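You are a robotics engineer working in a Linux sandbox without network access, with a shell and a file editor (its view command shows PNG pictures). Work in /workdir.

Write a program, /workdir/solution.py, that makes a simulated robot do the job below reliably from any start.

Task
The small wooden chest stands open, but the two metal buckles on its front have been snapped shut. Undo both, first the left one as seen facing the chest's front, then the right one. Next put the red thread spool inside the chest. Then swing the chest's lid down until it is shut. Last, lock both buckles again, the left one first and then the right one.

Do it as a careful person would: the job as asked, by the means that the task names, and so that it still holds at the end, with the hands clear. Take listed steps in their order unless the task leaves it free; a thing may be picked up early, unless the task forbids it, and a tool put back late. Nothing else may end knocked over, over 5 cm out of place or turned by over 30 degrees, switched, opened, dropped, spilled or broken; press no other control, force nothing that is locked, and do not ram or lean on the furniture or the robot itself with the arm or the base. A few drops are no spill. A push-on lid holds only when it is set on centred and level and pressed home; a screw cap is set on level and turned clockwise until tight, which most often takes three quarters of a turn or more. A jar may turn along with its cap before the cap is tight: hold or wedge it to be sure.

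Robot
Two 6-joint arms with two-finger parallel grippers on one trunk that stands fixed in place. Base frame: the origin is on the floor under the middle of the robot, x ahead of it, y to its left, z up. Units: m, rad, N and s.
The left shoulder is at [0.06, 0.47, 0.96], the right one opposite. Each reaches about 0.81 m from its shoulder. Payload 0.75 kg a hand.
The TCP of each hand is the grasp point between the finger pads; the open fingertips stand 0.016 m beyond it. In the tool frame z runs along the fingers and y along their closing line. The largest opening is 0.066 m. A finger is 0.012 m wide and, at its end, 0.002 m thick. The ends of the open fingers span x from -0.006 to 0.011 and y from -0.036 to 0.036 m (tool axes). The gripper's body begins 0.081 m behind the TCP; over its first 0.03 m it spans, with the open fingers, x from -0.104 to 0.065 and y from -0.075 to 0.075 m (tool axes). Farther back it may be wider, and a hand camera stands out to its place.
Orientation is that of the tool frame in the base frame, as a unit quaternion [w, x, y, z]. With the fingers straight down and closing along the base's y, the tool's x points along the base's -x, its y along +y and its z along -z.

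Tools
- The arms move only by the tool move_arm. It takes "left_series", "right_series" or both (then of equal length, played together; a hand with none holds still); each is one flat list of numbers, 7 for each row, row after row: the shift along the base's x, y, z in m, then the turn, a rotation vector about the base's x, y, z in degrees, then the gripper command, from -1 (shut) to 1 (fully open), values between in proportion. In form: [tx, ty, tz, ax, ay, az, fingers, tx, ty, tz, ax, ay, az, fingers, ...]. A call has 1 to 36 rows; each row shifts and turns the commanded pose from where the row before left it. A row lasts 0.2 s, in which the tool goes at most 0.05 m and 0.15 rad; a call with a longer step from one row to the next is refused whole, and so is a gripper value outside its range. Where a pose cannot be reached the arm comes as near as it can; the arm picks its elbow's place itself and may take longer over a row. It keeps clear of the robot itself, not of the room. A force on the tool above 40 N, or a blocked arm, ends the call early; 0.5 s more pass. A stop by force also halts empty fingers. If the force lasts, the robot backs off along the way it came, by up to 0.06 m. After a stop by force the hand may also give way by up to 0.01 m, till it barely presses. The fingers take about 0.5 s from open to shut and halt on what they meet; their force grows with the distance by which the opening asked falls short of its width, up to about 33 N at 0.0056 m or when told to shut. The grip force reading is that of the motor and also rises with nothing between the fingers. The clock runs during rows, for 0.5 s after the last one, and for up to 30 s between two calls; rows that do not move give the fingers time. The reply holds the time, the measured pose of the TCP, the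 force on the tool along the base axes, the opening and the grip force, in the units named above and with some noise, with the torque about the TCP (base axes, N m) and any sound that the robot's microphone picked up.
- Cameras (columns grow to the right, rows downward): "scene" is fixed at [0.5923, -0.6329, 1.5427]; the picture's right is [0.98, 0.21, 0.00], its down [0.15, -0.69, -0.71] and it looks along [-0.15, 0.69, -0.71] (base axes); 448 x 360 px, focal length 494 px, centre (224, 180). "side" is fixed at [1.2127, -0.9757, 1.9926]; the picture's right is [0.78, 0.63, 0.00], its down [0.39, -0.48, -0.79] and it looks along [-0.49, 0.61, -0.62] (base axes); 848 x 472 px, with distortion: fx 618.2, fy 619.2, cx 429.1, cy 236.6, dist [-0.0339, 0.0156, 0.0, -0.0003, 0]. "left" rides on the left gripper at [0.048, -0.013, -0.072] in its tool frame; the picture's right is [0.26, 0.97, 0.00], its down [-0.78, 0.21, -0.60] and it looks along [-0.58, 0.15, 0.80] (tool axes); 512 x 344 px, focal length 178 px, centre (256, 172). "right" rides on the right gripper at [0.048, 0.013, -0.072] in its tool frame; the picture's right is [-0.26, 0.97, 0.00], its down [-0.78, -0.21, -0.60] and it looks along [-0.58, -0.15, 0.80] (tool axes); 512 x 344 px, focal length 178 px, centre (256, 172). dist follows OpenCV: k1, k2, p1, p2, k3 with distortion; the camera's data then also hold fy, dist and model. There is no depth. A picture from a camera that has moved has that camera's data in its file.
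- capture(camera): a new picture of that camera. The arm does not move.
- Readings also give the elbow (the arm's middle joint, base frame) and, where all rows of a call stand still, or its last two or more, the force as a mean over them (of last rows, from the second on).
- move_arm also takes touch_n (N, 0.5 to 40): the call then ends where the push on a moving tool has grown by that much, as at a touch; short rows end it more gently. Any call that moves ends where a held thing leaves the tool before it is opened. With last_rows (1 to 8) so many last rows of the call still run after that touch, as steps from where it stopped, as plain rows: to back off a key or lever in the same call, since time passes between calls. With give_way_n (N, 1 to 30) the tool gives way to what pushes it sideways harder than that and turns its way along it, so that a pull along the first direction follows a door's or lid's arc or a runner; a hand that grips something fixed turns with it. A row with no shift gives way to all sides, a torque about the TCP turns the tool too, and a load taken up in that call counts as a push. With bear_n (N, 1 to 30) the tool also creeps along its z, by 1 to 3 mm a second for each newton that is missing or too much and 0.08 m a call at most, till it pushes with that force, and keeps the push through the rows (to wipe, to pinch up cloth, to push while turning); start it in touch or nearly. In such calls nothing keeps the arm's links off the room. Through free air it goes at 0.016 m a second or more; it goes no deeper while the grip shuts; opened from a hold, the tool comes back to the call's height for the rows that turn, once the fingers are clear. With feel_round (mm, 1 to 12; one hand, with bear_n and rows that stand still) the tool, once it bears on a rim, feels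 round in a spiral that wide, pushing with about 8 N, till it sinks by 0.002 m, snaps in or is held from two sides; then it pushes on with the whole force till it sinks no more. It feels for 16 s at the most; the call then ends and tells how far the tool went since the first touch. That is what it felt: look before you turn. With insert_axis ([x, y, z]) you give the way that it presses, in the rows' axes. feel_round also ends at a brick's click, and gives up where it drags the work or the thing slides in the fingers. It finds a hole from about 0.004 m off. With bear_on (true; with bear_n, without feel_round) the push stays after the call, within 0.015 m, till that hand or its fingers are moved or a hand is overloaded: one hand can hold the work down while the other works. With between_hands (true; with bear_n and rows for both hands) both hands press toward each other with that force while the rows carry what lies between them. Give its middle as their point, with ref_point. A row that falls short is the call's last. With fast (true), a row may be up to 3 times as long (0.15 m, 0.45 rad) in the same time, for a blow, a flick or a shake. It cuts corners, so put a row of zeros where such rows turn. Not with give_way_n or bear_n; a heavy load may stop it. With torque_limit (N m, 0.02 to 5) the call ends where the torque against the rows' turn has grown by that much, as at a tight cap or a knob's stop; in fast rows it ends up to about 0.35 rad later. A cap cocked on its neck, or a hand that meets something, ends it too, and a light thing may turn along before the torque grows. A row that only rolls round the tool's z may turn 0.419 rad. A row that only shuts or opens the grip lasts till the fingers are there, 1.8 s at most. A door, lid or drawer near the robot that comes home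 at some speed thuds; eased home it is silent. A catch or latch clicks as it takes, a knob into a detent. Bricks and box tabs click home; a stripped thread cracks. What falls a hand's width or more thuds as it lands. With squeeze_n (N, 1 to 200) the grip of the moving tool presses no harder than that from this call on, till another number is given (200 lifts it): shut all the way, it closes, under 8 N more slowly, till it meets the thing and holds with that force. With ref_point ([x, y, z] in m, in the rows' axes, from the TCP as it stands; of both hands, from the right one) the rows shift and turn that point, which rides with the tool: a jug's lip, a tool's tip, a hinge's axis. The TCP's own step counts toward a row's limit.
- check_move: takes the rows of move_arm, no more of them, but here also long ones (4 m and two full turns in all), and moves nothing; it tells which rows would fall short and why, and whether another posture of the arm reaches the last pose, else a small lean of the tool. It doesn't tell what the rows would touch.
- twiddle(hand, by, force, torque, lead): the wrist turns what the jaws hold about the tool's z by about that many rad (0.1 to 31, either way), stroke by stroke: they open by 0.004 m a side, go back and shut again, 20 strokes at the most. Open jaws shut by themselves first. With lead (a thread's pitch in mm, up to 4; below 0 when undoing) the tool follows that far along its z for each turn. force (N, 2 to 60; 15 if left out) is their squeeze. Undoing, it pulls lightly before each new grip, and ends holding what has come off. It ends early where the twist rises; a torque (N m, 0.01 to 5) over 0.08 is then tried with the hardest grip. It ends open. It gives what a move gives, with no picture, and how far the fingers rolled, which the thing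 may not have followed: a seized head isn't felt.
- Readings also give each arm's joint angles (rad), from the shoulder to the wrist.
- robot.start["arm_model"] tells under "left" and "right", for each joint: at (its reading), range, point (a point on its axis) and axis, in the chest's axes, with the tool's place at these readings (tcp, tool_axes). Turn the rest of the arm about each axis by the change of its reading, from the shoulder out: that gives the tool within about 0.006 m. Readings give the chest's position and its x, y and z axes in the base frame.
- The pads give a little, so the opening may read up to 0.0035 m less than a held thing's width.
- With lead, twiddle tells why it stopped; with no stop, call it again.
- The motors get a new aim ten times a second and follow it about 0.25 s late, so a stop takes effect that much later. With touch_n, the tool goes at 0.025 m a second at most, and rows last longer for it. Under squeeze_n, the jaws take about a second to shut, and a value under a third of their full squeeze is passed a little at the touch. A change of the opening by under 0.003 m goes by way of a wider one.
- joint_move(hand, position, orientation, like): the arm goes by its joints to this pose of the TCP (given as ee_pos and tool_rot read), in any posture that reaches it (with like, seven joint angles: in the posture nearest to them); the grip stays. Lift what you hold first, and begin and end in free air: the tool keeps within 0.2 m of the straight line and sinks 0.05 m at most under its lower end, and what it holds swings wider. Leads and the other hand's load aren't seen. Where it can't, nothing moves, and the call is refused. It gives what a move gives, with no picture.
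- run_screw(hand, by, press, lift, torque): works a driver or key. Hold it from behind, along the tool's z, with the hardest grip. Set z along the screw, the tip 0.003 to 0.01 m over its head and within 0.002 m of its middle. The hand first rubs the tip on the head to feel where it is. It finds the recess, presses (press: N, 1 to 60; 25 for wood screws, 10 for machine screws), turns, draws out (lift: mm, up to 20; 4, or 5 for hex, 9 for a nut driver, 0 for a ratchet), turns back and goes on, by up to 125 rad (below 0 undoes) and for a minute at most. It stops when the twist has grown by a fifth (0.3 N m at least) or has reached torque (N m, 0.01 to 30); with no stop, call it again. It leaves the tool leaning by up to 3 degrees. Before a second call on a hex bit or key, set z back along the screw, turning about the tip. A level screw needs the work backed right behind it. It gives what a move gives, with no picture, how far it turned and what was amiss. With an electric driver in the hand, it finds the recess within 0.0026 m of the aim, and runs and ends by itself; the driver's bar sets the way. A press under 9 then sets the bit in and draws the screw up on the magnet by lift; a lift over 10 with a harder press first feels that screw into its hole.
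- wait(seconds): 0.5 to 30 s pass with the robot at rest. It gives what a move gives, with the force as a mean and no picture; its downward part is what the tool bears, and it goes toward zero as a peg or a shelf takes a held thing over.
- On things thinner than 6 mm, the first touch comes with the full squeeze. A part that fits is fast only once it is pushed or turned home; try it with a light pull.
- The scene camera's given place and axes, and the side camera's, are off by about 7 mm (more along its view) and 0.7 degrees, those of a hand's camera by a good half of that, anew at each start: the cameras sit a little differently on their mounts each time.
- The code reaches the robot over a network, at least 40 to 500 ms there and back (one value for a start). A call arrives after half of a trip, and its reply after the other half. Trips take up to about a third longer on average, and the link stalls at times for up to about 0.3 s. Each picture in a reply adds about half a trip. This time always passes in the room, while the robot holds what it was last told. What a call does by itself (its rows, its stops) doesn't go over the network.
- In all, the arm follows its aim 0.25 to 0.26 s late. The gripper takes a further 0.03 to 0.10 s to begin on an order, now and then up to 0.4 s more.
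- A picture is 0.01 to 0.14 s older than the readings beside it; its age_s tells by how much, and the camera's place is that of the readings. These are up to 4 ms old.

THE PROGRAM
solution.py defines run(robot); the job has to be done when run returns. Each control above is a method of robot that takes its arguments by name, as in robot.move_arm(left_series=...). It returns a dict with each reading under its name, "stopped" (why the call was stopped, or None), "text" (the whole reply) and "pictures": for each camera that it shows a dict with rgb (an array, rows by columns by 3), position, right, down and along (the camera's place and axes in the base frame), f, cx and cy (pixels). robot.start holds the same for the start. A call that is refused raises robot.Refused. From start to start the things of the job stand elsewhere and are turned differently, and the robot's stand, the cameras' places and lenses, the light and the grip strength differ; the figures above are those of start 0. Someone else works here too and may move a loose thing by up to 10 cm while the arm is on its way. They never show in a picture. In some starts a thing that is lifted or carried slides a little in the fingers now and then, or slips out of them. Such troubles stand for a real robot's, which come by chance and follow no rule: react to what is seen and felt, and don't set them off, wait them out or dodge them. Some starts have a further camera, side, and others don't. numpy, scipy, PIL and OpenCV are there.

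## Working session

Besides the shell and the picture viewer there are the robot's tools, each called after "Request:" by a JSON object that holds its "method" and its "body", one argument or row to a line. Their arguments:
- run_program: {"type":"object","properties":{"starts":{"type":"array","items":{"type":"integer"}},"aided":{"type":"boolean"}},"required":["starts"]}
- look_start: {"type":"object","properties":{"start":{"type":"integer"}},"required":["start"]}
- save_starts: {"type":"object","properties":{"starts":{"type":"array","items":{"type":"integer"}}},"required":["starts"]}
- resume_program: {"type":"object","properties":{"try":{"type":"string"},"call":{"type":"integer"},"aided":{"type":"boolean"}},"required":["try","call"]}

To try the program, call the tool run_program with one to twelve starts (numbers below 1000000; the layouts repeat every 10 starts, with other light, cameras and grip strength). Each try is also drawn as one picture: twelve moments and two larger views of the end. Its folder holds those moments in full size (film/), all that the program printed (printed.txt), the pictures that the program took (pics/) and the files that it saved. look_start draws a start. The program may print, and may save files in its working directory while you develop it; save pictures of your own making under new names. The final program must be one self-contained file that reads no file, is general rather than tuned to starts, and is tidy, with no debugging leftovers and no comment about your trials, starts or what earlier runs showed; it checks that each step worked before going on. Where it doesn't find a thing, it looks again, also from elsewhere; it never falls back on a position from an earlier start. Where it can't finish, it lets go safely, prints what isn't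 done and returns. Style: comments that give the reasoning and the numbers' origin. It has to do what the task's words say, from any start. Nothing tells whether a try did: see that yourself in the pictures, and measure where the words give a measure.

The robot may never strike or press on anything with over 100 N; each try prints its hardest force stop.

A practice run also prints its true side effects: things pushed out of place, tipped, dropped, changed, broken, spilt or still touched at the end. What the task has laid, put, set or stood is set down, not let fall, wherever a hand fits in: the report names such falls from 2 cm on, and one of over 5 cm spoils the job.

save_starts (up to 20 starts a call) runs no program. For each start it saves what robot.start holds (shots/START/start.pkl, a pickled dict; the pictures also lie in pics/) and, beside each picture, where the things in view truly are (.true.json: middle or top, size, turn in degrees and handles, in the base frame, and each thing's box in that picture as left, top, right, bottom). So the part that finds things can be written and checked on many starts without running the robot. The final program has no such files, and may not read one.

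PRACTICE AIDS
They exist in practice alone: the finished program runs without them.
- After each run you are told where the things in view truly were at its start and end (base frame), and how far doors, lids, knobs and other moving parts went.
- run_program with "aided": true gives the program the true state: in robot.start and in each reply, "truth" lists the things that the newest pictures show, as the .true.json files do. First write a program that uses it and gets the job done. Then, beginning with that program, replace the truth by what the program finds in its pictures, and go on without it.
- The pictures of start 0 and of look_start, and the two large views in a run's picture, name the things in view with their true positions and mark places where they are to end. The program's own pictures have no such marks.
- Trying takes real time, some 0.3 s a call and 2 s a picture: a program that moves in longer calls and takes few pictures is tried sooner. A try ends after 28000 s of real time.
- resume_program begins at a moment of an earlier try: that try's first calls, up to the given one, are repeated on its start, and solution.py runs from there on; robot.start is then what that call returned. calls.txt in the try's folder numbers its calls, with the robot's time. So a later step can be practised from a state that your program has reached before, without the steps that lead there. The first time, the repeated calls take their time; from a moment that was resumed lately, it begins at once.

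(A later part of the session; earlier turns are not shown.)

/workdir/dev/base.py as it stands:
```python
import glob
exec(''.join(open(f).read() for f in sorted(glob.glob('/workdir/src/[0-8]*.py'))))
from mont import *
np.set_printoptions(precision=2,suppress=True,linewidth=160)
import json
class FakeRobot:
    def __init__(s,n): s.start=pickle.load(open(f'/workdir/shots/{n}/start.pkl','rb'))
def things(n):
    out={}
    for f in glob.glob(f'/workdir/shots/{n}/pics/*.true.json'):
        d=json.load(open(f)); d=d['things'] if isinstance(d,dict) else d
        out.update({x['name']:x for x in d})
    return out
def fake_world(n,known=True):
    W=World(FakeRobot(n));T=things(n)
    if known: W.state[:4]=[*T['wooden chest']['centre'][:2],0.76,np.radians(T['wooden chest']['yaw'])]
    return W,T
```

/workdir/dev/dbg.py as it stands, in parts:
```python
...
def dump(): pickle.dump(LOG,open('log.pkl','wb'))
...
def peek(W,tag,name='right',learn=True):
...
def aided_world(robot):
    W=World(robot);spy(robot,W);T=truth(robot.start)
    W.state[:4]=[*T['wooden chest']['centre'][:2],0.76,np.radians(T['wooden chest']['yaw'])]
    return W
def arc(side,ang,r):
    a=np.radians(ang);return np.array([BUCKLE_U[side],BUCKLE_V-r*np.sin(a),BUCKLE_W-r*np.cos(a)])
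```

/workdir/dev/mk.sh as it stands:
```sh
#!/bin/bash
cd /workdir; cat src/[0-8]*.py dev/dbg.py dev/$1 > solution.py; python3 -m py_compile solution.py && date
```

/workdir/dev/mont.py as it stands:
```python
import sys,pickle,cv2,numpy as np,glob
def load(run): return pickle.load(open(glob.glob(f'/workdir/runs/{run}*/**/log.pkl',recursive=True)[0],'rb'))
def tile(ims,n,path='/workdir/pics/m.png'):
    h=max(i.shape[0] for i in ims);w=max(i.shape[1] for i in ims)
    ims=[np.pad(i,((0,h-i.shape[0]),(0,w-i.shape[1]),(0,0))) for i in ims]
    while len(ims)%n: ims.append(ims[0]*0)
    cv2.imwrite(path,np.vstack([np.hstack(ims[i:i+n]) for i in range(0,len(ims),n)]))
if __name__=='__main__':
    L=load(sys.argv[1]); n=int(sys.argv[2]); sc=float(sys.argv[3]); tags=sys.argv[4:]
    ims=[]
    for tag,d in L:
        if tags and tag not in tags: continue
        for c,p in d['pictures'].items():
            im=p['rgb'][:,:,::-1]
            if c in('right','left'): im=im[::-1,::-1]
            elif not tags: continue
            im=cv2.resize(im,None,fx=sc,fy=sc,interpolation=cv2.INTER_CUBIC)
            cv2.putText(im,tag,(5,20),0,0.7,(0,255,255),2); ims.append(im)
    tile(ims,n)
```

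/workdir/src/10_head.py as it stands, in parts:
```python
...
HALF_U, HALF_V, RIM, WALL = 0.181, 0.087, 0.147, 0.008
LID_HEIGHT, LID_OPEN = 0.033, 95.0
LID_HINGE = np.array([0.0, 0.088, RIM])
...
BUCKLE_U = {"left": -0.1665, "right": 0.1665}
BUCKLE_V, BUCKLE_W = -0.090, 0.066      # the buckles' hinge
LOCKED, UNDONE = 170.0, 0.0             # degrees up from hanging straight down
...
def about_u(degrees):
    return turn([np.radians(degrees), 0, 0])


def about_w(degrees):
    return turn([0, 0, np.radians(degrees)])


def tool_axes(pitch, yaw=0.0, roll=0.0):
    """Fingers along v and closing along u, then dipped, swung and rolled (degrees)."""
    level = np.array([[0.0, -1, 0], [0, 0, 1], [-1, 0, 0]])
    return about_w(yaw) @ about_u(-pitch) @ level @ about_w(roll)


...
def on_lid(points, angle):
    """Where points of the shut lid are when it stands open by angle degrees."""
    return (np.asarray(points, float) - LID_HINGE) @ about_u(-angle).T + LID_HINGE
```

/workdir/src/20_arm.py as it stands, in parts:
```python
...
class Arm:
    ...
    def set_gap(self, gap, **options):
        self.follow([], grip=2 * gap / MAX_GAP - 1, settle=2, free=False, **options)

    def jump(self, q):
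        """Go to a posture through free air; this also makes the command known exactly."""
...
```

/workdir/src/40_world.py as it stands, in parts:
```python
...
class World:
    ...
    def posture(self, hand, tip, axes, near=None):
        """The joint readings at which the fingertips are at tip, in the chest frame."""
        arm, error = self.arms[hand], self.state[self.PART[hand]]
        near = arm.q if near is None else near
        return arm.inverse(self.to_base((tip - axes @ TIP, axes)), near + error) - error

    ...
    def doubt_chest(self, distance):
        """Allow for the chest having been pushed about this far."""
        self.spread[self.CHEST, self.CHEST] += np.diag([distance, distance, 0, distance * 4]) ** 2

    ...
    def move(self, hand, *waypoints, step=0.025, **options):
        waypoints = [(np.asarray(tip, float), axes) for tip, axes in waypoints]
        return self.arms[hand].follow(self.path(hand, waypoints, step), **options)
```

```bash
cd /workdir; sed -i 's/^BUCKLE_V, BUCKLE_W = -0.090, 0.066 /BUCKLE_V, BUCKLE_W = -0.093, 0.066 /' src/10_head.py
cat > dev/z6.py <<'E'
from base import *
def lidpose(ang,s,a,r=0.07):
    a=np.radians(a);z=np.array([np.cos(a),np.sin(a),0]);y=np.array([0,0,s]);x=np.cross(y,z)
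    return on_lid([-HALF_U+0.008,LID_HINGE[1]-r,RIM+LID_HEIGHT/2],ang),about_u(-ang)@np.c_[x,y,z]
for n in (0,1,3,8):
    W,T=fake_world(n)
    for s in (1,):
      for a in (-15,0,10):
        print(n,s,a)
        q=np.array([0.4,0.3,2.2,-0.4,-1.0,0.3])
        for ang in (95,70,45,20,0):
            try:
                q=W.posture('left',*lidpose(ang,s,a),near=q);print('   ',ang,q)
            except Failed as e: print('   ',ang,'no')
    for p in (30,40,50):
      for side in BUCKLE_U:
        for w in (0.085,0.045):
          print(n,p,side,w,W.posture('right',np.array([BUCKLE_U[side],-0.093,w]),tool_axes(p),near=np.array([0.8,0.5,1.6,0,0.5,0])))
E
cd dev; python3 z6.py
```

```text
0 1 -15
    95 [ 0.46  0.54  2.11 -0.3  -1.36  0.23]
    70 [ 0.48  0.52  2.13 -0.39 -1.35 -0.17]
    45 [ 0.51  0.5   2.14 -0.47 -1.31 -0.58]
    20 [ 0.54  0.51  2.15 -0.52 -1.23 -1.  ]
    0 [ 0.56  0.52  2.15 -0.54 -1.16 -1.34]
0 1 0
    95 [ 0.44  0.37  2.14 -0.42 -0.98  0.33]
    70 [ 0.53  0.34  2.18 -0.31 -0.96 -0.17]
    45 [ 0.62  0.36  2.2  -0.19 -1.   -0.68]
    20 [ 0.69  0.42  2.21 -0.1  -1.07 -1.17]
    0 [ 0.72  0.5   2.21 -0.07 -1.14 -1.54]
0 1 10
    95 [ 0.44  0.28  2.11 -0.57 -0.71  0.48]
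    70 [ 0.57  0.24  2.16 -0.24 -0.68 -0.19]
    45 [ 0.71  0.28  2.19  0.06 -0.78 -0.83]
    20 [ 0.8   0.39  2.21  0.22 -0.97 -1.34]
    0 [ 0.84  0.5   2.2   0.25 -1.14 -1.68]
0 30 left 0.085 [ 1.09  0.57  1.86 -2.42  0.4   2.62]
0 30 left 0.045 [ 1.09  0.67  1.85 -2.54  0.47  2.75]
0 30 right 0.085 [ 0.29  0.65  1.69  1.96  0.46 -2.26]
0 30 right 0.045 [ 0.29  0.74  1.68  2.1   0.5  -2.43]
0 40 left 0.085 [ 1.07  0.54  1.76 -1.62  0.22  1.81]
0 40 left 0.045 [ 1.07  0.64  1.76 -2.01  0.24  2.21]
0 40 right 0.085 [ 0.31  0.63  1.59  1.29  0.37 -1.59]
0 40 right 0.045 [ 0.31  0.72  1.59  1.52  0.36 -1.84]
0 50 left 0.085 [ 1.05  0.56  1.62 -0.55  0.33  0.74]
0 50 left 0.045 [ 1.05  0.64  1.63 -0.74  0.26  0.93]
0 50 right 0.085 [ 0.34  0.65  1.45  0.65  0.48 -0.94]
0 50 right 0.045 [ 0.34  0.72  1.47  0.77  0.41 -1.08]
1 1 -15
    95 [ 0.33  0.57  2.04 -0.43 -1.34  0.31]
    70 [ 0.35  0.55  2.05 -0.53 -1.34 -0.09]
    45 [ 0.37  0.53  2.07 -0.61 -1.31 -0.5 ]
    20 [ 0.4   0.53  2.09 -0.67 -1.24 -0.92]
    0 [ 0.42  0.54  2.09 -0.69 -1.17 -1.26]
1 1 0
    95 [ 0.31  0.41  2.06 -0.59 -0.98  0.44]
    70 [ 0.39  0.37  2.11 -0.49 -0.97 -0.06]
    45 [ 0.47  0.38  2.16 -0.37 -1.   -0.58]
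    20 [ 0.54  0.44  2.18 -0.28 -1.06 -1.08]
    0 [ 0.57  0.51  2.18 -0.24 -1.13 -1.47]
1 1 10
    95 [ 0.31  0.32  2.02 -0.77 -0.74  0.62]
    70 [ 0.43  0.28  2.1  -0.47 -0.69 -0.03]
    45 [ 0.55  0.3   2.16 -0.15 -0.77 -0.7 ]
    20 [ 0.65  0.39  2.19  0.03 -0.95 -1.24]
    0 [ 0.68  0.5   2.19  0.08 -1.13 -1.61]
1 30 left 0.085 [ 1.05  0.68  1.63 -2.25  0.3   2.41]
1 30 left 0.045 [ 1.05  0.77  1.61 -2.43  0.36  2.59]
1 30 right 0.085 [ 0.34  0.76  1.46  1.76  0.39 -2.01]
1 30 right 0.045 [ 0.34  0.85  1.44  1.93  0.41 -2.2 ]
1 40 left 0.085 [ 1.04  0.67  1.51 -1.09  0.22  1.24]
1 40 left 0.045 [ 1.04  0.75  1.51 -1.47  0.2   1.64]
1 40 right 0.085 [ 0.36  0.76  1.34  0.99  0.39 -1.24]
1 40 right 0.045 [ 0.36  0.84  1.34  1.18  0.35 -1.44]
1 50 left 0.085 [ 1.03  0.7   1.35 -0.38  0.43  0.53]
1 50 left 0.045 [ 1.03  0.77  1.37 -0.46  0.36  0.62]
1 50 right 0.085 [ 0.38  0.8   1.16  0.48  0.58 -0.74]
1 50 right 0.045 [ 0.38  0.87  1.18  0.55  0.51 -0.81]
3 1 -15
    95 [ 0.17  0.43  2.39 -0.55 -1.56  0.26]
    70 [ 0.2   0.41  2.41 -0.64 -1.55 -0.16]
    45 [ 0.23  0.39  2.43 -0.71 -1.51 -0.59]
    20 [ 0.26  0.39  2.44 -0.76 -1.44 -1.02]
    0 [ 0.29  0.41  2.45 -0.76 -1.36 -1.38]
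3 1 0
    95 [ 0.14  0.22  2.4  -0.69 -1.16  0.41]
    70 [ 0.25  0.18  2.47 -0.58 -1.14 -0.09]
    45 [ 0.36  0.19  2.52 -0.45 -1.18 -0.61]
    20 [ 0.45  0.28  2.55 -0.34 -1.27 -1.12]
    0 [ 0.49  0.38  2.55 -0.28 -1.37 -1.51]
3 1 10
    95 [ 0.14  0.11  2.37 -0.85 -0.9   0.58]
    70 [ 0.3   0.05  2.46 -0.56 -0.83 -0.03]
    45 [ 0.47  0.08  2.53 -0.22 -0.92 -0.68]
    20 [ 0.6   0.21  2.57 -0.   -1.15 -1.23]
    0 [ 0.65  0.38  2.56  0.06 -1.37 -1.58]
3 30 left 0.085 [ 1.24  0.77  1.44 -1.74  0.38  1.99]
3 30 left 0.045 [ 1.24  0.86  1.43 -1.92  0.4   2.18]
3 30 right 0.085 [ 0.53  0.69  1.6   2.22  0.29 -2.38]
3 30 right 0.045 [ 0.53  0.78  1.59  2.4   0.35 -2.57]
3 40 left 0.085 [ 1.22  0.77  1.32 -0.97  0.39  1.21]
3 40 left 0.045 [ 1.22  0.85  1.32 -1.15  0.35  1.4 ]
3 40 right 0.085 [ 0.55  0.69  1.48  1.04  0.23 -1.2 ]
3 40 right 0.045 [ 0.55  0.77  1.49  1.4   0.2  -1.57]
3 50 left 0.085 [ 1.2   0.81  1.14 -0.47  0.59  0.71]
3 50 left 0.045 [ 1.2   0.88  1.15 -0.54  0.51  0.79]
3 50 right 0.085 [ 0.56  0.72  1.32  0.37  0.45 -0.52]
3 50 right 0.045 [ 0.56  0.79  1.34  0.45  0.37 -0.61]
8 1 -15
    95 [ 0.33  0.41  2.46 -0.41 -1.59  0.2 ]
    70 [ 0.36  0.38  2.48 -0.5  -1.57 -0.22]
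    45 [ 0.4   0.37  2.49 -0.56 -1.52 -0.65]
    20 [ 0.44  0.37  2.51 -0.6  -1.44 -1.09]
    0 [ 0.46  0.39  2.51 -0.6  -1.37 -1.44]
8 1 0
    95 [ 0.3   0.18  2.49 -0.53 -1.15  0.32]
    70 [ 0.42  0.14  2.53 -0.4  -1.13 -0.17]
    45 [ 0.55  0.17  2.57 -0.26 -1.18 -0.69]
    20 [ 0.65  0.26  2.58 -0.14 -1.28 -1.18]
    0 [ 0.69  0.37  2.58 -0.09 -1.38 -1.55]
8 1 10
    95 [ 0.3   0.06  2.45 -0.68 -0.86  0.48]
    70 [ 0.48  0.01  2.51 -0.34 -0.81 -0.16]
    45 [ 0.67  0.06  2.56  0.01 -0.92 -0.8 ]
    20 [ 0.81  0.21  2.58  0.2  -1.16 -1.3 ]
    0 [ 0.86  0.38  2.56  0.26 -1.37 -1.62]
8 30 left 0.085 [ 1.3   0.66  1.67 -1.91  0.47  2.23]
8 30 left 0.045 [ 1.3   0.75  1.66 -2.06  0.5   2.39]
8 30 right 0.085 [ 0.51  0.56  1.87  2.47  0.39 -2.65]
8 30 right 0.045 [ 0.51  0.67  1.85  2.59  0.47 -2.78]
8 40 left 0.085 [ 1.28  0.64  1.57 -1.26  0.39  1.57]
8 40 left 0.045 [ 1.28  0.73  1.57 -1.48  0.37  1.8 ]
8 40 right 0.085 [ 0.52  0.54  1.77  1.66  0.2  -1.83]
8 40 right 0.045 [ 0.52  0.63  1.77  2.07  0.23 -2.26]
8 50 left 0.085 [ 1.25  0.66  1.43 -0.64  0.5   0.95]
8 50 left 0.045 [ 1.25  0.74  1.44 -0.76  0.43  1.08]
8 50 right 0.085 [ 0.54  0.55  1.63  0.53  0.32 -0.7 ]
8 50 right 0.045 [ 0.54  0.63  1.64  0.72  0.24 -0.9 ]
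```

```bash
cd /workdir; cat > dev/e6.py <<'E'
PINCH=np.array([-0.0015,0,-0.003])
def lidpose(ang,a=0,r=0.065,out=0):
    a=np.radians(a);z=np.array([np.cos(a),np.sin(a),0]);y=np.array([0,0,1]);x=np.cross(y,z)
    return on_lid([-HALF_U+0.008-out,LID_HINGE[1]-r,RIM+LID_HEIGHT/2],ang),about_u(-ang)@np.c_[x,y,z]
def swing(W,side,a0,a1,pitch,tag,stops=()):
    h='right';a=W.arms[h];R=tool_axes(pitch)
    tip=lambda g: arc(side,g,0.016)-R@PINCH
    W.move(h,(tip(a0)+[0,-0.03,0.015],R),grip=0.6);peek(W,tag+'c')
    W.move(h,(tip(a0)+[0,-0.010,0.004],R),step=0.01);peek(W,tag+'d')
    W.move(h,(tip(a0),R),step=0.004);peek(W,tag+'e');print('   want',tip(a0)*1000)
    a.set_gap(0,squeeze_n=4);peek(W,tag+'f')
    for g1 in list(stops)+[a1]:
        W.move(h,*[(tip(g),R) for g in np.linspace(a0,g1,int(abs(g1-a0)/15)+2)[1:]],free=False);peek(W,tag+f'g{g1}');print('   want',tip(g1)*1000);a0=g1
    a.set_gap(0.055);W.doubt_chest(0.001)
    W.move(h,(tip(a1)+[0,-0.03,0.02],R));peek(W,tag+'i')
    s=np.sign(BUCKLE_U[side])
    W.move(h,((BUCKLE_U[side]-s*0.02,-0.13,0.13),tool_axes(60)),grip=1);peek(W,tag+'j')
def run(robot):
  try:
    W=aided_world(robot);a=W.arms['right'];h='right'
    a.jump(W.posture(h,np.array([-0.05,-0.18,0.27]),tool_axes(65)));peek(W,'a')
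    W.move(h,((-0.166,-0.15,0.15),tool_axes(55)));peek(W,'b')
    swing(W,'left',170,0,48,'L',(120,60,30))
    W.move(h,((0.166,-0.15,0.15),tool_axes(55)));peek(W,'b2')
    swing(W,'right',170,0,48,'R')
    W.move(h,((0.0,-0.25,0.22),tool_axes(50)));peek(W,'w')
    h='left';b=W.arms[h]
    b.jump(W.posture(h,np.array([-0.30,0.0,0.30]),tool_axes(60,-90)));peek(W,'la',h)
    W.move(h,((-0.26,0.03,0.22),tool_axes(55,-90)));peek(W,'lb',h)
    b.jump(W.posture(h,np.array([-0.26,0.04,0.24]),lidpose(95)[1],near=np.array([0.4,0.3,2.2,-0.4,-1.0,0.3])));peek(W,'lc',h)
    W.move(h,lidpose(95,out=0.035));peek(W,'ld',h)
    W.move(h,lidpose(95),step=0.01);peek(W,'le',h)
    b.set_gap(0.042);peek(W,'lf',h)
    g0=95
    for g in (80,65,45,30,20,10,5):
        W.move(h,*[lidpose(x) for x in np.linspace(g0,g,4)[1:]],free=False);g0=g;W.lid=None
        peek(W,f'l{g}',h);peek(W,f'r{g}','right')
    W.move(h,lidpose(3,out=0.006),lidpose(2,out=0.012),lidpose(2,out=0.05),step=0.004,free=False);peek(W,'lo',h);peek(W,'ro','right')
  finally: dump()
E
dev/mk.sh e6.py
```

```text
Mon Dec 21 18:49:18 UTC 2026
```

Request:
{"method": "run_program", "body": {
  "starts": [0],
  "aided": true
}}

```text
start 0: the program ran to its end; ended at 94 s after 80 calls; force stops 0; side effects: none; picture: runs/008_start0/film.png
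truly, at the start (base frame, m): left chest buckle middle [0.382, 0.023, 0.842], turned to 170.0 degrees (shut 170.0, open 0.0); right chest buckle middle [0.617, -0.212, 0.842], turned to 170.0 degrees (shut 170.0, open 0.0); thread spool middle [0.439, -0.073, 0.781], turned -19.0 degrees; wooden chest middle [0.565, -0.029, 0.833], turned -45.0 degrees; chest lid middle [0.65, 0.056, 0.992], turned to 95.0 degrees (shut 0.0, open 95.0); sponge middle [0.46, 0.544, 1.029]; water jug middle [0.346, 0.714, 1.085], turned 155.0 degrees; top right pine drawer middle [0.525, 0.592, 0.872], slid to 0.0 (shut 0.0, open 0.3); left lid strap middle [0.52, 0.154, 1.039], turned to 88.0 degrees (shut 0.0, open -100.0); kettle switch middle [0.227, 0.881, 1.051], turned to 0.0 degrees (shut 0.0, open 14.0); left chest handle middle [0.391, 0.109, 0.845], turned to -0.2 degrees (shut -50.0, open 78.0); spray bottle trigger middle [0.582, 0.8, 1.238], turned to -0.0 degrees (shut 0.0, open 20.0)
truly, at the end (base frame, m): left chest buckle middle [0.375, 0.021, 0.833], turned to 114.7 degrees (shut 170.0, open 0.0); right chest buckle middle [0.606, -0.219, 0.822], turned to 76.4 degrees (shut 170.0, open 0.0); thread spool middle [0.439, -0.073, 0.781], turned -19.0 degrees; wooden chest middle [0.567, -0.026, 0.833], turned -46.0 degrees; chest lid middle [0.586, -0.006, 0.975], turned to 32.2 degrees (shut 0.0, open 95.0); left chest handle middle [0.395, 0.115, 0.845], turned to -1.1 degrees (shut -50.0, open 78.0); left lid strap middle [0.413, 0.053, 0.957], turned to 42.3 degrees (shut 0.0, open -100.0); notions box middle [0.549, -0.007, 0.793], turned -46.0 degrees; right lid strap middle [0.648, -0.187, 0.957], turned to 44.9 degrees (shut 0.0, open -100.0); notions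 box lid middle [0.642, -0.102, 0.863], turned -46.0 degrees; oval bead middle [0.693, 0.201, 0.796], turned -85.0 degrees; tile bead middle [0.697, 0.177, 0.795], turned -66.0 degrees; flower bead middle [0.714, 0.201, 0.801], turned -34.0 degrees; wooden typewriter shape middle [0.722, 0.15, 0.791], turned -23.0 degrees; right chest handle middle [0.691, -0.191, 0.829], turned to -50.0 degrees (shut -50.0, open 78.0); wooden doily shape middle [0.738, 0.247, 0.81], turned -25.0 degrees
truly, parts that move: left chest buckle turns from 170 (shut) to 0 (open) degrees: 170 at the start, 83.3 to 170 on the way, 114.7 at the end; right chest buckle turns from 170 (shut) to 0 (open) degrees: 170 at the start, 75.1 to 170 on the way, 76.4 at the end; chest lid turns from 0 (shut) to 95 (open) degrees: 95 at the start, 32.2 to 95 on the way, 32.2 at the end; top right pine drawer slides from 0 (shut) to 300 (open) mm: 0 at the start, 0 to 0 on the way, 0 at the end; left lid strap turns from 0 (shut) to -100 (open) degrees: 88 at the start, 42.3 to 90.4 on the way, 42.3 at the end; kettle switch turns from 0 (shut) to 14 (open) degrees: 0 at the start, 0 to 0 on the way, 0 at the end; left chest handle turns from -50 (shut) to 78 (open) degrees: -0.2 at the start, -1.1 to -0.2 on the way, -1.1 at the end; spray bottle trigger turns from 0 (shut) to 20 (open) degrees: -0 at the start, -0 to -0 on the way, -0 at the end
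, 0.833]  
r45 t 54.7 found 0.90 tip [   2.  -246.   236.5] d [-0.   0.1  0.4] gap 66.1 F [11.4  7.8  2.9] {'left buckle': 114.9, 'right buckle': 76.5, 'lid': 35.4, 'left lid strap': 44.4, 'right lid strap': 44.1} [0.567, -0.025, 0.833]  
l30 t 79.8 found 0.61 tip [-173.    39.5  191.7] d [ 0.4 -0.6  0.5] gap 41.8 F [ 1.8 -0.6  7.2] {'left buckle': 114.8, 'right buckle': 76.5, 'lid': 32.4, 'left lid strap': 42.6, 'right lid strap': 43.9} [0.567, -0.025, 0.833]  
r30 t 54.7 found 0.89 tip [   1.9 -245.9  236.8] d [-0.   0.1  0.3] gap 66.1 F [11.4  7.8  2.9] {'left buckle': 114.8, 'right buckle': 76.5, 'lid': 32.4, 'left lid strap': 42.6, 'right lid strap': 43.9} [0.567, -0.025, 0.833]  
l20 t 82.3 found 0.55 tip [-173.    41.2  189.6] d [0. 0. 0.] gap 42.8 F [ 6.1  2.2 10.1] {'left buckle': 114.8, 'right buckle': 76.5, 'lid': 32.3, 'left lid strap': 42.6, 'right lid strap': 44.0} [0.567, -0.025, 0.833]  
r20 t 54.7 found 0.89 tip [   1.9 -245.8  237.1] d [-0.   0.1  0.3] gap 66.1 F [11.4  7.8  2.9] {'left buckle': 114.8, 'right buckle': 76.5, 'lid': 32.3, 'left lid strap': 42.5, 'right lid strap': 44.0} [0.567, -0.025, 0.833]  
l10 t 84.7 found 0.38 tip [-173.3   44.   189.4] d [0. 0. 0.] gap 44.0 F [ 3.1  8.8 16. ] {'left buckle': 114.8, 'right buckle': 76.4, 'lid': 32.3, 'left lid strap': 42.5, 'right lid strap': 44.2} [0.567, -0.025, 0.833]  
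r10 t 54.7 found 0.89 tip [   1.8 -245.8  237.4] d [-0.   0.   0.3] gap 66.1 F [11.4  7.8  2.9] {'left buckle': 114.8, 'right buckle': 76.4, 'lid': 32.3, 'left lid strap': 42.5, 'right lid strap': 44.3} [0.567, -0.025, 0.833]  
l5 t 87.2 found 0.38 tip [-173.    45.4  189.1] d [0. 0. 0.] gap 44.1 F [ 1.1 13.8 20.8] {'left buckle': 114.8, 'right buckle': 76.4, 'lid': 32.2, 'left lid strap': 42.4, 'right lid strap': 44.5} [0.567, -0.025, 0.833]  
r5 t 54.7 found 0.90 tip [   1.8 -245.7  237.6] d [-0.   0.1  0.3] gap 66.1 F [11.4  7.8  2.9] {'left buckle': 114.8, 'right buckle': 76.4, 'lid': 32.2, 'left lid strap': 42.4, 'right lid strap': 44.6} [0.567, -0.025, 0.833]  
lo t 93.1 found 0.72 tip [-221.5   23.5  171. ] d [-0.1  0.9  1.4] gap 41.8 F [  7.4  -7.6 -10.8] {'left buckle': 114.7, 'right buckle': 76.4, 'lid': 32.2, 'left lid strap': 42.3, 'right lid strap': 44.9} [0.567, -0.026, 0.833]  
ro t 54.7 found 0.90 tip [   1.8 -245.7  238. ] d [-0.   0.   0.4] gap 66.1 F [11.4  7.8  2.9] {'left buckle': 114.7, 'right buckle': 76.4, 'lid': 32.2, 'left lid strap': 42.3, 'right lid strap': 44.9} [0.567, -0.026, 0.833]
```

```bash
cd /workdir; cat runs/008*/printed.txt | sed "s/'left buckle'/LB/;s/'right buckle'/RB/;s/'left lid strap'/LS/;s/'right lid strap'/RS/" | head -70; cd dev; python3 mont.py 008 3 1.0 Le Lf Lg120 Lg60 Lg0 Rf Rg0 r65 ro
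```

```text
a t 2.1 found 0.85 tip [ -54.9 -180.6  258.4] d [-3.5 -1.9  6.5] gap 65.9 F [12.8 14.5  4.3] {LB: 170.0, RB: 170.0, 'lid': 95.0, LS: 88.0, RS: 88.0} [0.565, -0.029, 0.833]  
b t 4.9 found 0.76 tip [-168.6 -151.   147.9] d [-2.9 -0.5 -1.8] gap 65.9 F [1.6 2.6 6.6] {LB: 170.0, RB: 170.0, 'lid': 95.0, LS: 88.0} [0.565, -0.029, 0.833]  
Lc t 7.0 found 0.84 tip [-167.4 -124.9   92. ] d [-0.8  0.1 -0.3] gap 53.1 F [1.9 4.3 5.9] {LB: 170.0, RB: 170.0, 'lid': 95.0, LS: 88.0} [0.565, -0.029, 0.833]  
Ld t 9.0 found 0.87 tip [-166.7 -103.8   83.6] d [0.1 0.4 0.2] gap 53.1 F [ -7.8 -14.9   2.1] {LB: 170.0, RB: 170.0, 'lid': 95.0, LS: 88.0} [0.565, -0.029, 0.833]  
Le t 10.9 found 0.87 tip [-166.5  -94.7   78.8] d [-0.  -0.2 -0.3] gap 53.1 F [ -7.4 -14.5   2.2] {LB: 170.0, RB: 170.0, 'lid': 95.0, LS: 88.0} [0.565, -0.029, 0.833]  
   want [-166.5  -94.9   78.5]
Lf t 14.4 found 0.86 tip [-166.6  -94.2   78.9] d [-0.3 -0.   0.1] gap 37.2 F [-6.7 -9.7  2.9] {LB: 170.0, RB: 170.0, 'lid': 95.0, LS: 88.1} [0.565, -0.029, 0.833]  
Lg120 t 16.6 found 0.85 tip [-166.6 -105.3   72.6] d [-0.2  0.  -0.1] gap 37.6 F [ 9.3 14.3 -0.3] {LB: 132.7, RB: 170.0, 'lid': 95.0, LS: 88.2} [0.565, -0.029, 0.833]  
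   want [-166.5 -106.    70.8]
Lg60 t 19.2 found 0.85 tip [-166.7 -105.2   55. ] d [-0.2 -0.3 -0.1] gap 36.8 F [ 3.6  3.9 -0.1] {LB: 83.3, RB: 170.0, 'lid': 95.0, LS: 88.5} [0.565, -0.029, 0.833] stopped in row 5 (right hand): the held thing left the tool; the commanded pose is now the measured one 
   want [-166.5 -106.    54.8]
Lg30 t 21.3 found 0.71 tip [-166.9  -96.6   61.2] d [ 1.8 -0.8 -1.4] gap 36.7 F [ -9.5 -15.8   5.4] {LB: 112.0, RB: 170.0, 'lid': 95.0, LS: 89.1} [0.566, -0.027, 0.833]  
   want [-166.5 -100.1   48.9]
Lg0 t 23.4 found 0.67 tip [-166.9  -89.2   59.9] d [ 0.9 -0.6 -1. ] gap 36.6 F [-10.7 -18.6   5.6] {LB: 115.1, RB: 170.0, 'lid': 95.0, LS: 89.6} [0.566, -0.026, 0.833]  
   want [-166.5  -92.1   46.8]
Li t 27.1 found 0.79 tip [-171.5 -121.7   85.1] d [ 0.  -4.7  2.2] gap 54.7 F [ 6.2 11.8 -8.5] {LB: 115.0, RB: 170.0, 'lid': 95.0, LS: 89.6} [0.567, -0.026, 0.833]  
Lj t 29.1 found 0.82 tip [-147.1 -124.7  143.9] d [1.7 0.4 1.7] gap 65.6 F [-2.5 -2.  -8.8] {LB: 115.0, RB: 170.0, 'lid': 95.0, LS: 89.6, RS: 89.3} [0.567, -0.026, 0.833]  
b2 t 33.1 found 0.86 tip [ 165.8 -149.   159.5] d [ 1.5 -1.2 -0.9] gap 65.6 F [-18.1  -4.2  -1.6] {LB: 115.0, RB: 170.0, 'lid': 95.0, RS: 89.3, LS: 89.6} [0.567, -0.026, 0.833]  
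Rc t 35.3 found 0.84 tip [ 163.2 -125.6   97.1] d [-0.8 -0.2 -1.3] gap 52.6 F [4.8 0.5 4.6] {LB: 115.0, RB: 170.0, 'lid': 95.0, RS: 89.3, LS: 89.6} [0.567, -0.026, 0.833]  
Rd t 37.3 found 0.85 tip [ 167.5 -105.3   83.8] d [ 0.6  0.3 -0.1] gap 52.6 F [-17.5  -6.    3.3] {LB: 115.0, RB: 170.0, 'lid': 95.0, RS: 89.3} [0.567, -0.026, 0.833]  
Re t 39.3 found 0.84 tip [164.5 -95.7  77.7] d [-0.   0.5  0.7] gap 52.6 F [-18.9  -6.2   1.9] {LB: 115.0, RB: 170.0, 'lid': 95.0, RS: 89.3} [0.567, -0.026, 0.833]  
   want [166.5 -94.9  78.5]
Rf t 42.6 found 0.83 tip [166.4 -95.2  77.3] d [ 0.2 -0.4 -0.6] gap 37.1 F [-4.7 -2.7  2.8] {LB: 115.0, RB: 169.4, 'lid': 95.0, RS: 89.3} [0.566, -0.026, 0.833]  
Rg0 t 45.9 found 0.83 tip [ 166.6 -106.1   48.9] d [-0.  -0.4 -0.5] gap 35.2 F [13.5  4.9 -0.2] {LB: 115.0, RB: 75.1, 'lid': 95.0, RS: 89.6} [0.567, -0.025, 0.833] stopped in row 10 (right hand): the held thing left the tool; the commanded pose is now the measured one 
   want [166.5 -92.1  46.8]
Ri t 49.5 found 0.84 tip [ 169.9 -123.7   76.6] d [-0.3 -1.   0.9] gap 55.2 F [16.7  6.2 -6.7] {LB: 114.9, RB: 76.6, 'lid': 95.0, RS: 89.6, LS: 89.9} [0.567, -0.025, 0.833]  
Rj t 51.4 found 0.88 tip [ 149.7 -128.2  136.1] d [-0.7  0.5  0.5] gap 66.1 F [-2.9 -1.7 -7.5] {LB: 114.9, RB: 76.6, 'lid': 95.0, RS: 89.6, LS: 89.9} [0.567, -0.025, 0.833]  
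w t 54.7 found 0.81 tip [   3.4 -246.   235.7] d [-0.  -0.2  0.7] gap 66.1 F [11.4  7.8  2.9] {LB: 114.9, RB: 76.6, 'lid': 95.0, LS: 89.9, RS: 89.6} [0.567, -0.025, 0.833]  
la t 57.3 found 0.80 tip [-302.8    6.3  304.8] d [-1.2  4.5  5.1] gap 65.7 F [0.8 0.3 6.4] {LB: 114.9, RB: 76.6, 'lid': 95.0, LS: 89.9, RS: 89.6} [0.567, -0.025, 0.833]  
lb t 59.6 found 0.79 tip [-262.1   32.7  219.1] d [-1.5  2.8 -1.9] gap 65.7 F [-0.8 -1.8  5.5] {LB: 114.9, RB: 76.6, 'lid': 95.0, LS: 89.9} [0.567, -0.025, 0.833]  
lc t 63.0 found 0.62 tip [-257.7   34.3  239.2] d [ 1.6 -5.2  0.7] gap 65.7 F [-0.1 -2.2  8.1] {LB: 114.9, RB: 76.6, 'lid': 95.0, LS: 89.9, RS: 89.6} [0.567, -0.025, 0.833]  
ld t 65.3 found 0.66 tip [-205.7  109.7  215.3] d [ 1.6 -0.3  0.3] gap 65.7 F [-9.9  4.3  5.1] {LB: 114.9, RB: 76.6, 'lid': 95.0, LS: 89.9} [0.567, -0.025, 0.833]  
le t 67.6 found 0.73 tip [-170.8  111.1  209.6] d [ 1.4 -0.1 -0.3] gap 65.7 F [-10.1   6.4   4.3] {LB: 114.9, RB: 76.6, 'lid': 95.0, LS: 89.9} [0.567, -0.025, 0.833]  
lf t 69.7 found 0.73 tip [-170.   111.3  208.2] d [ 0.2 -0.  -0.2] gap 42.2 F [-8.   4.2  6.3] {LB: 114.9, RB: 76.6, 'lid': 95.0, LS: 89.9} [0.567, -0.025, 0.833]  
l80 t 71.7 found 0.63 tip [-173.1   96.9  215.3] d [-0.   0.  -0.1] gap 42.3 F [ 11.9  -3.5 -10.6] {LB: 114.9, RB: 76.6, 'lid': 86.9, LS: 90.4} [0.567, -0.025, 0.833]  
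r80 t 54.7 found 0.88 tip [   2.2 -246.2  235.8] d [-0.5 -0.1  0.2] gap 66.1 F [11.4  7.8  2.9] {LB: 114.9, RB: 76.6, 'lid': 86.7, LS: 90.4} [0.567, -0.025, 0.833]  
l65 t 74.2 found 0.62 tip [-173.3   75.1  215.1] d [-0.1  0.4 -0.2] gap 41.9 F [12.  -5.4 -9. ] {LB: 114.9, RB: 76.5, 'lid': 61.5, LS: 73.7, RS: 73.7} [0.567, -0.025, 0.833]  
r65 t 54.7 found 0.89 tip [   2.1 -246.1  236.1] d [-0.1  0.2  0.3] gap 66.1 F [11.4  7.8  2.9] {LB: 114.9, RB: 76.5, 'lid': 61.4, LS: 68.0, RS: 67.7} [0.567, -0.025, 0.833]  
l45 t 77.2 found 0.63 tip [-172.5   47.2  197.4] d [-0.1 -2.1 -2.3] gap 41.9 F [ 2.2 -1.8  4.3] {LB: 114.9, RB: 76.5, 'lid': 35.6, LS: 44.4, RS: 44.1} [0.567, -0.025, 0.833]  
r45 t 54.7 found 0.90 tip [   2.  -246.   236.5] d [-0.   0.1  0.4] gap 66.1 F [11.4  7.8  2.9] {LB: 114.9, RB: 76.5, 'lid': 35.4, LS: 44.4, RS: 44.1} [0.567, -0.025, 0.833]  
l30 t 79.8 found 0.61 tip [-173.    39.5  191.7] d [ 0.4 -0.6  0.5] gap 41.8 F [ 1.8 -0.6  7.2] {LB: 114.8, RB: 76.5, 'lid': 32.4, LS: 42.6, RS: 43.9} [0.567, -0.025, 0.833]  
r30 t 54.7 found 0.89 tip [   1.9 -245.9  236.8] d [-0.   0.1  0.3] gap 66.1 F [11.4  7.8  2.9] {LB: 114.8, RB: 76.5, 'lid': 32.4, LS: 42.6, RS: 43.9} [0.567, -0.025, 0.833]  
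l20 t 82.3 found 0.55 tip [-173.    41.2  189.6] d [0. 0. 0.] gap 42.8 F [ 6.1  2.2 10.1] {LB: 114.8, RB: 76.5, 'lid': 32.3, LS: 42.6, RS: 44.0} [0.567, -0.025, 0.833]  
r20 t 54.7 found 0.89 tip [   1.9 -245.8  237.1] d [-0.   0.1  0.3] gap 66.1 F [11.4  7.8  2.9] {LB: 114.8, RB: 76.5, 'lid': 32.3, LS: 42.5, RS: 44.0} [0.567, -0.025, 0.833]  
l10 t 84.7 found 0.38 tip [-173.3   44.   189.4] d [0. 0. 0.] gap 44.0 F [ 3.1  8.8 16. ] {LB: 114.8, RB: 76.4, 'lid': 32.3, LS: 42.5, RS: 44.2} [0.567, -0.025, 0.833]  
r10 t 54.7 found 0.89 tip [   1.8 -245.8  237.4] d [-0.   0.   0.3] gap 66.1 F [11.4  7.8  2.9] {LB: 114.8, RB: 76.4, 'lid': 32.3, LS: 42.5, RS: 44.3} [0.567, -0.025, 0.833]  
l5 t 87.2 found 0.38 tip [-173.    45.4  189.1] d [0. 0. 0.] gap 44.1 F [ 1.1 13.8 20.8] {LB: 114.8, RB: 76.4, 'lid': 32.2, LS: 42.4, RS: 44.5} [0.567, -0.025, 0.833]  
r5 t 54.7 found 0.90 tip [   1.8 -245.7  237.6] d [-0.   0.1  0.3] gap 66.1 F [11.4  7.8  2.9] {LB: 114.8, RB: 76.4, 'lid': 32.2, LS: 42.4, RS: 44.6} [0.567, -0.025, 0.833]  
lo t 93.1 found 0.72 tip [-221.5   23.5  171. ] d [-0.1  0.9  1.4] gap 41.8 F [  7.4  -7.6 -10.8] {LB: 114.7, RB: 76.4, 'lid': 32.2, LS: 42.3, RS: 44.9} [0.567, -0.026, 0.833]  
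ro t 54.7 found 0.90 tip [   1.8 -245.7  238. ] d [-0.   0.   0.4] gap 66.1 F [11.4  7.8  2.9] {LB: 114.7, RB: 76.4, 'lid': 32.2, LS: 42.3, RS: 44.9} [0.567, -0.026, 0.833]  
```

View /workdir/pics/m.png

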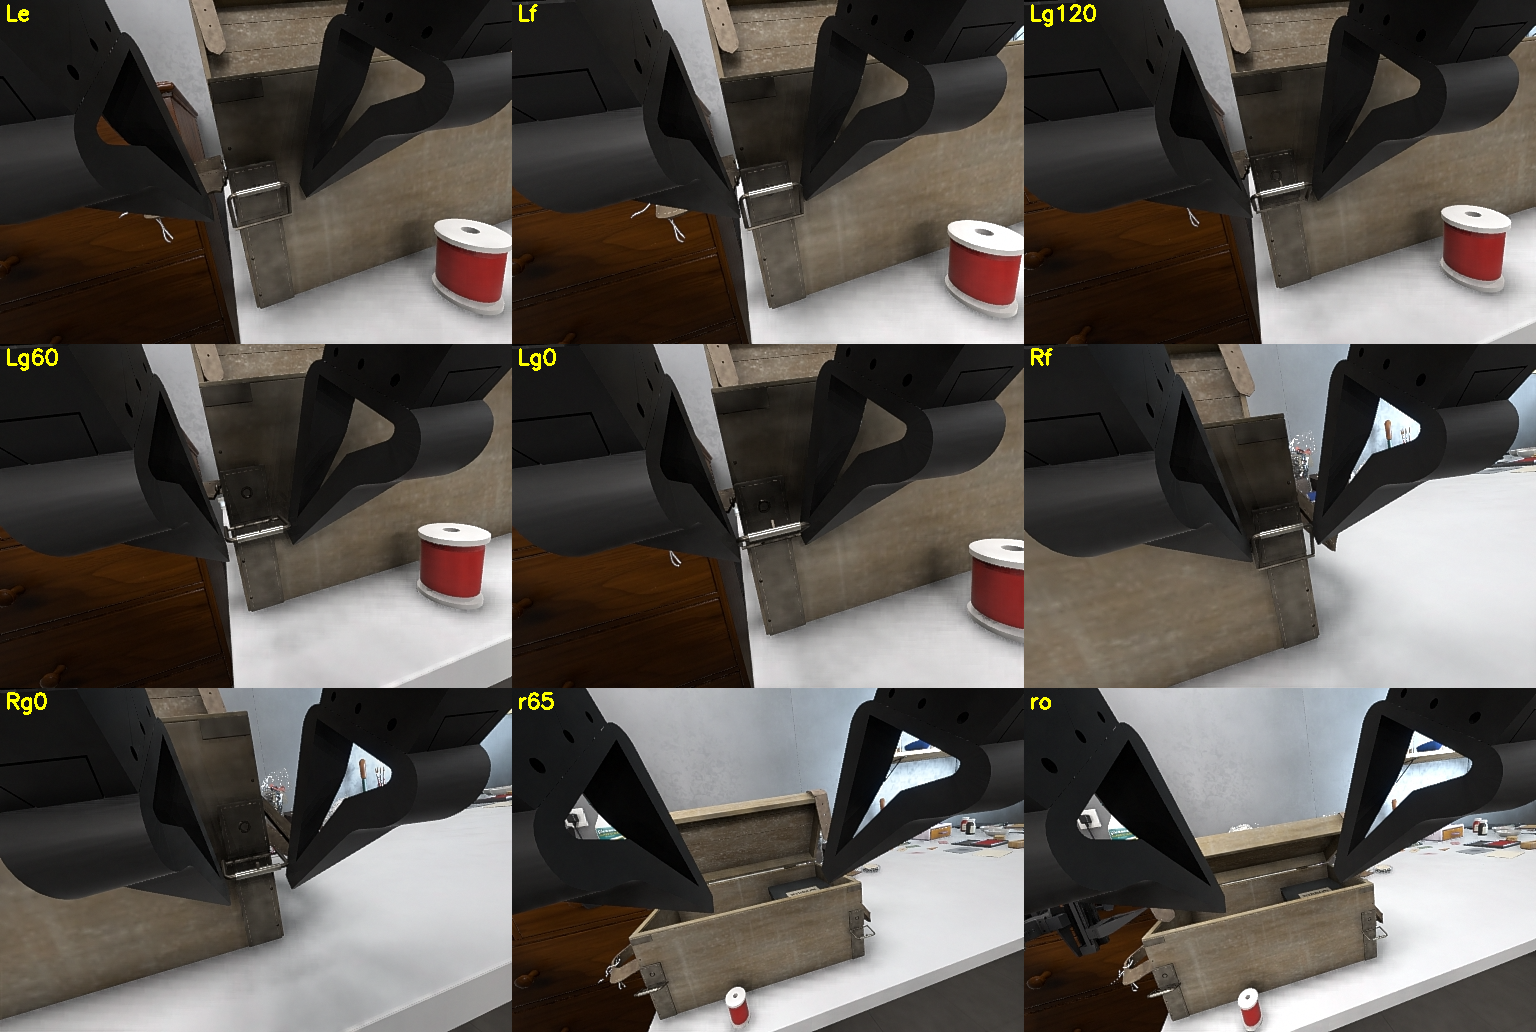

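```bash
cd /workdir/dev; python3 mont.py 008 3 1.0 lb ld lf l80 l65 l45 l30 l5 lo; ls ../runs/008*/film; python3 - <<'E'
from base import *
for t,d in load('008'):
    if t in('r80','r65','r45','r30','ro'):
        T=d['truth'];c=np.array(T['wooden chest']['centre']);c[2]=0.76;R=about_w(-45.7)
        print(t,T['chest lid']['now'])
        for k in('left lid strap','right lid strap'):
            if k in T: print('  ',k,T[k]['now'],[ (np.array(p)-c)@R*1000 for p in (T[k]['pivot'],T[k]['centre'],T[k]['handles'][0])])
print({k:v for k,v in T.items() if 'notions' in k})
E
```

```text
00_0s.png
01_11s.png
02_17s.png
03_29s.png
04_35s.png
05_48s.png
06_55s.png
07_65s.png
08_72s.png
09_83s.png
10_88s.png
11_94s.png
r80 86.7
   left lid strap 90.4 [array([-166.42,   77.17,  325.  ]), array([-161.49,   79.35,  280.  ]), array([-157.29,   82.23,  244.  ])]
r65 61.4
   left lid strap 68.0 [array([-166.2 ,    1.51,  304.  ]), array([-162.03,    7.21,  258.  ]), array([-158.54,   10.79,  223.  ])]
   right lid strap 67.7 [array([166.88,   0.62, 304.  ]), array([174.6 ,   5.67, 259.  ]), array([180.92,   9.28, 223.  ])]
r45 35.4
   left lid strap 44.4 [array([-166.89,  -57.9 ,  250.  ]), array([-162.73,  -50.78,  205.  ]), array([-160.67,  -45.81,  169.  ])]
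   right lid strap 44.1 [array([166.19, -58.79, 250.  ]), array([172.48, -52.34, 205.  ]), array([177.37, -47.33, 170.  ])]
r30 32.4
   left lid strap 42.6 [array([-166.82,  -63.56,  242.  ]), array([-163.38,  -55.74,  197.  ]), array([-160.64,  -48.64,  162.  ])]
   right lid strap 43.9 [array([166.26, -64.44, 242.  ]), array([172.51, -55.17, 197.  ]), array([177.39, -48.75, 163.  ])]
ro 32.2
   left lid strap 42.3 [array([-167.54,  -62.86,  242.  ]), array([-164.1 ,  -55.04,  197.  ]), array([-161.34,  -49.35,  162.  ])]
   right lid strap 44.9 [array([165.55, -63.74, 242.  ]), array([171.8 , -54.47, 197.  ]), array([176.65, -46.64, 163.  ])]
{'notions box': {'name': 'notions box', 'centre': [0.549, -0.007, 0.793], 'size': [0.122, 0.144, 0.05], 'yaw': -46.0, 'tilt': 0, 'foot_top_z': [0.768, 0.817]}, 'notions box lid': {'name': 'notions box lid', 'centre': [0.642, -0.102, 0.863], 'size': [0.128, 0.15, 0.018], 'yaw': -46.0, 'tilt': 0, 'foot_top_z': [0.854, 0.872]}}
```

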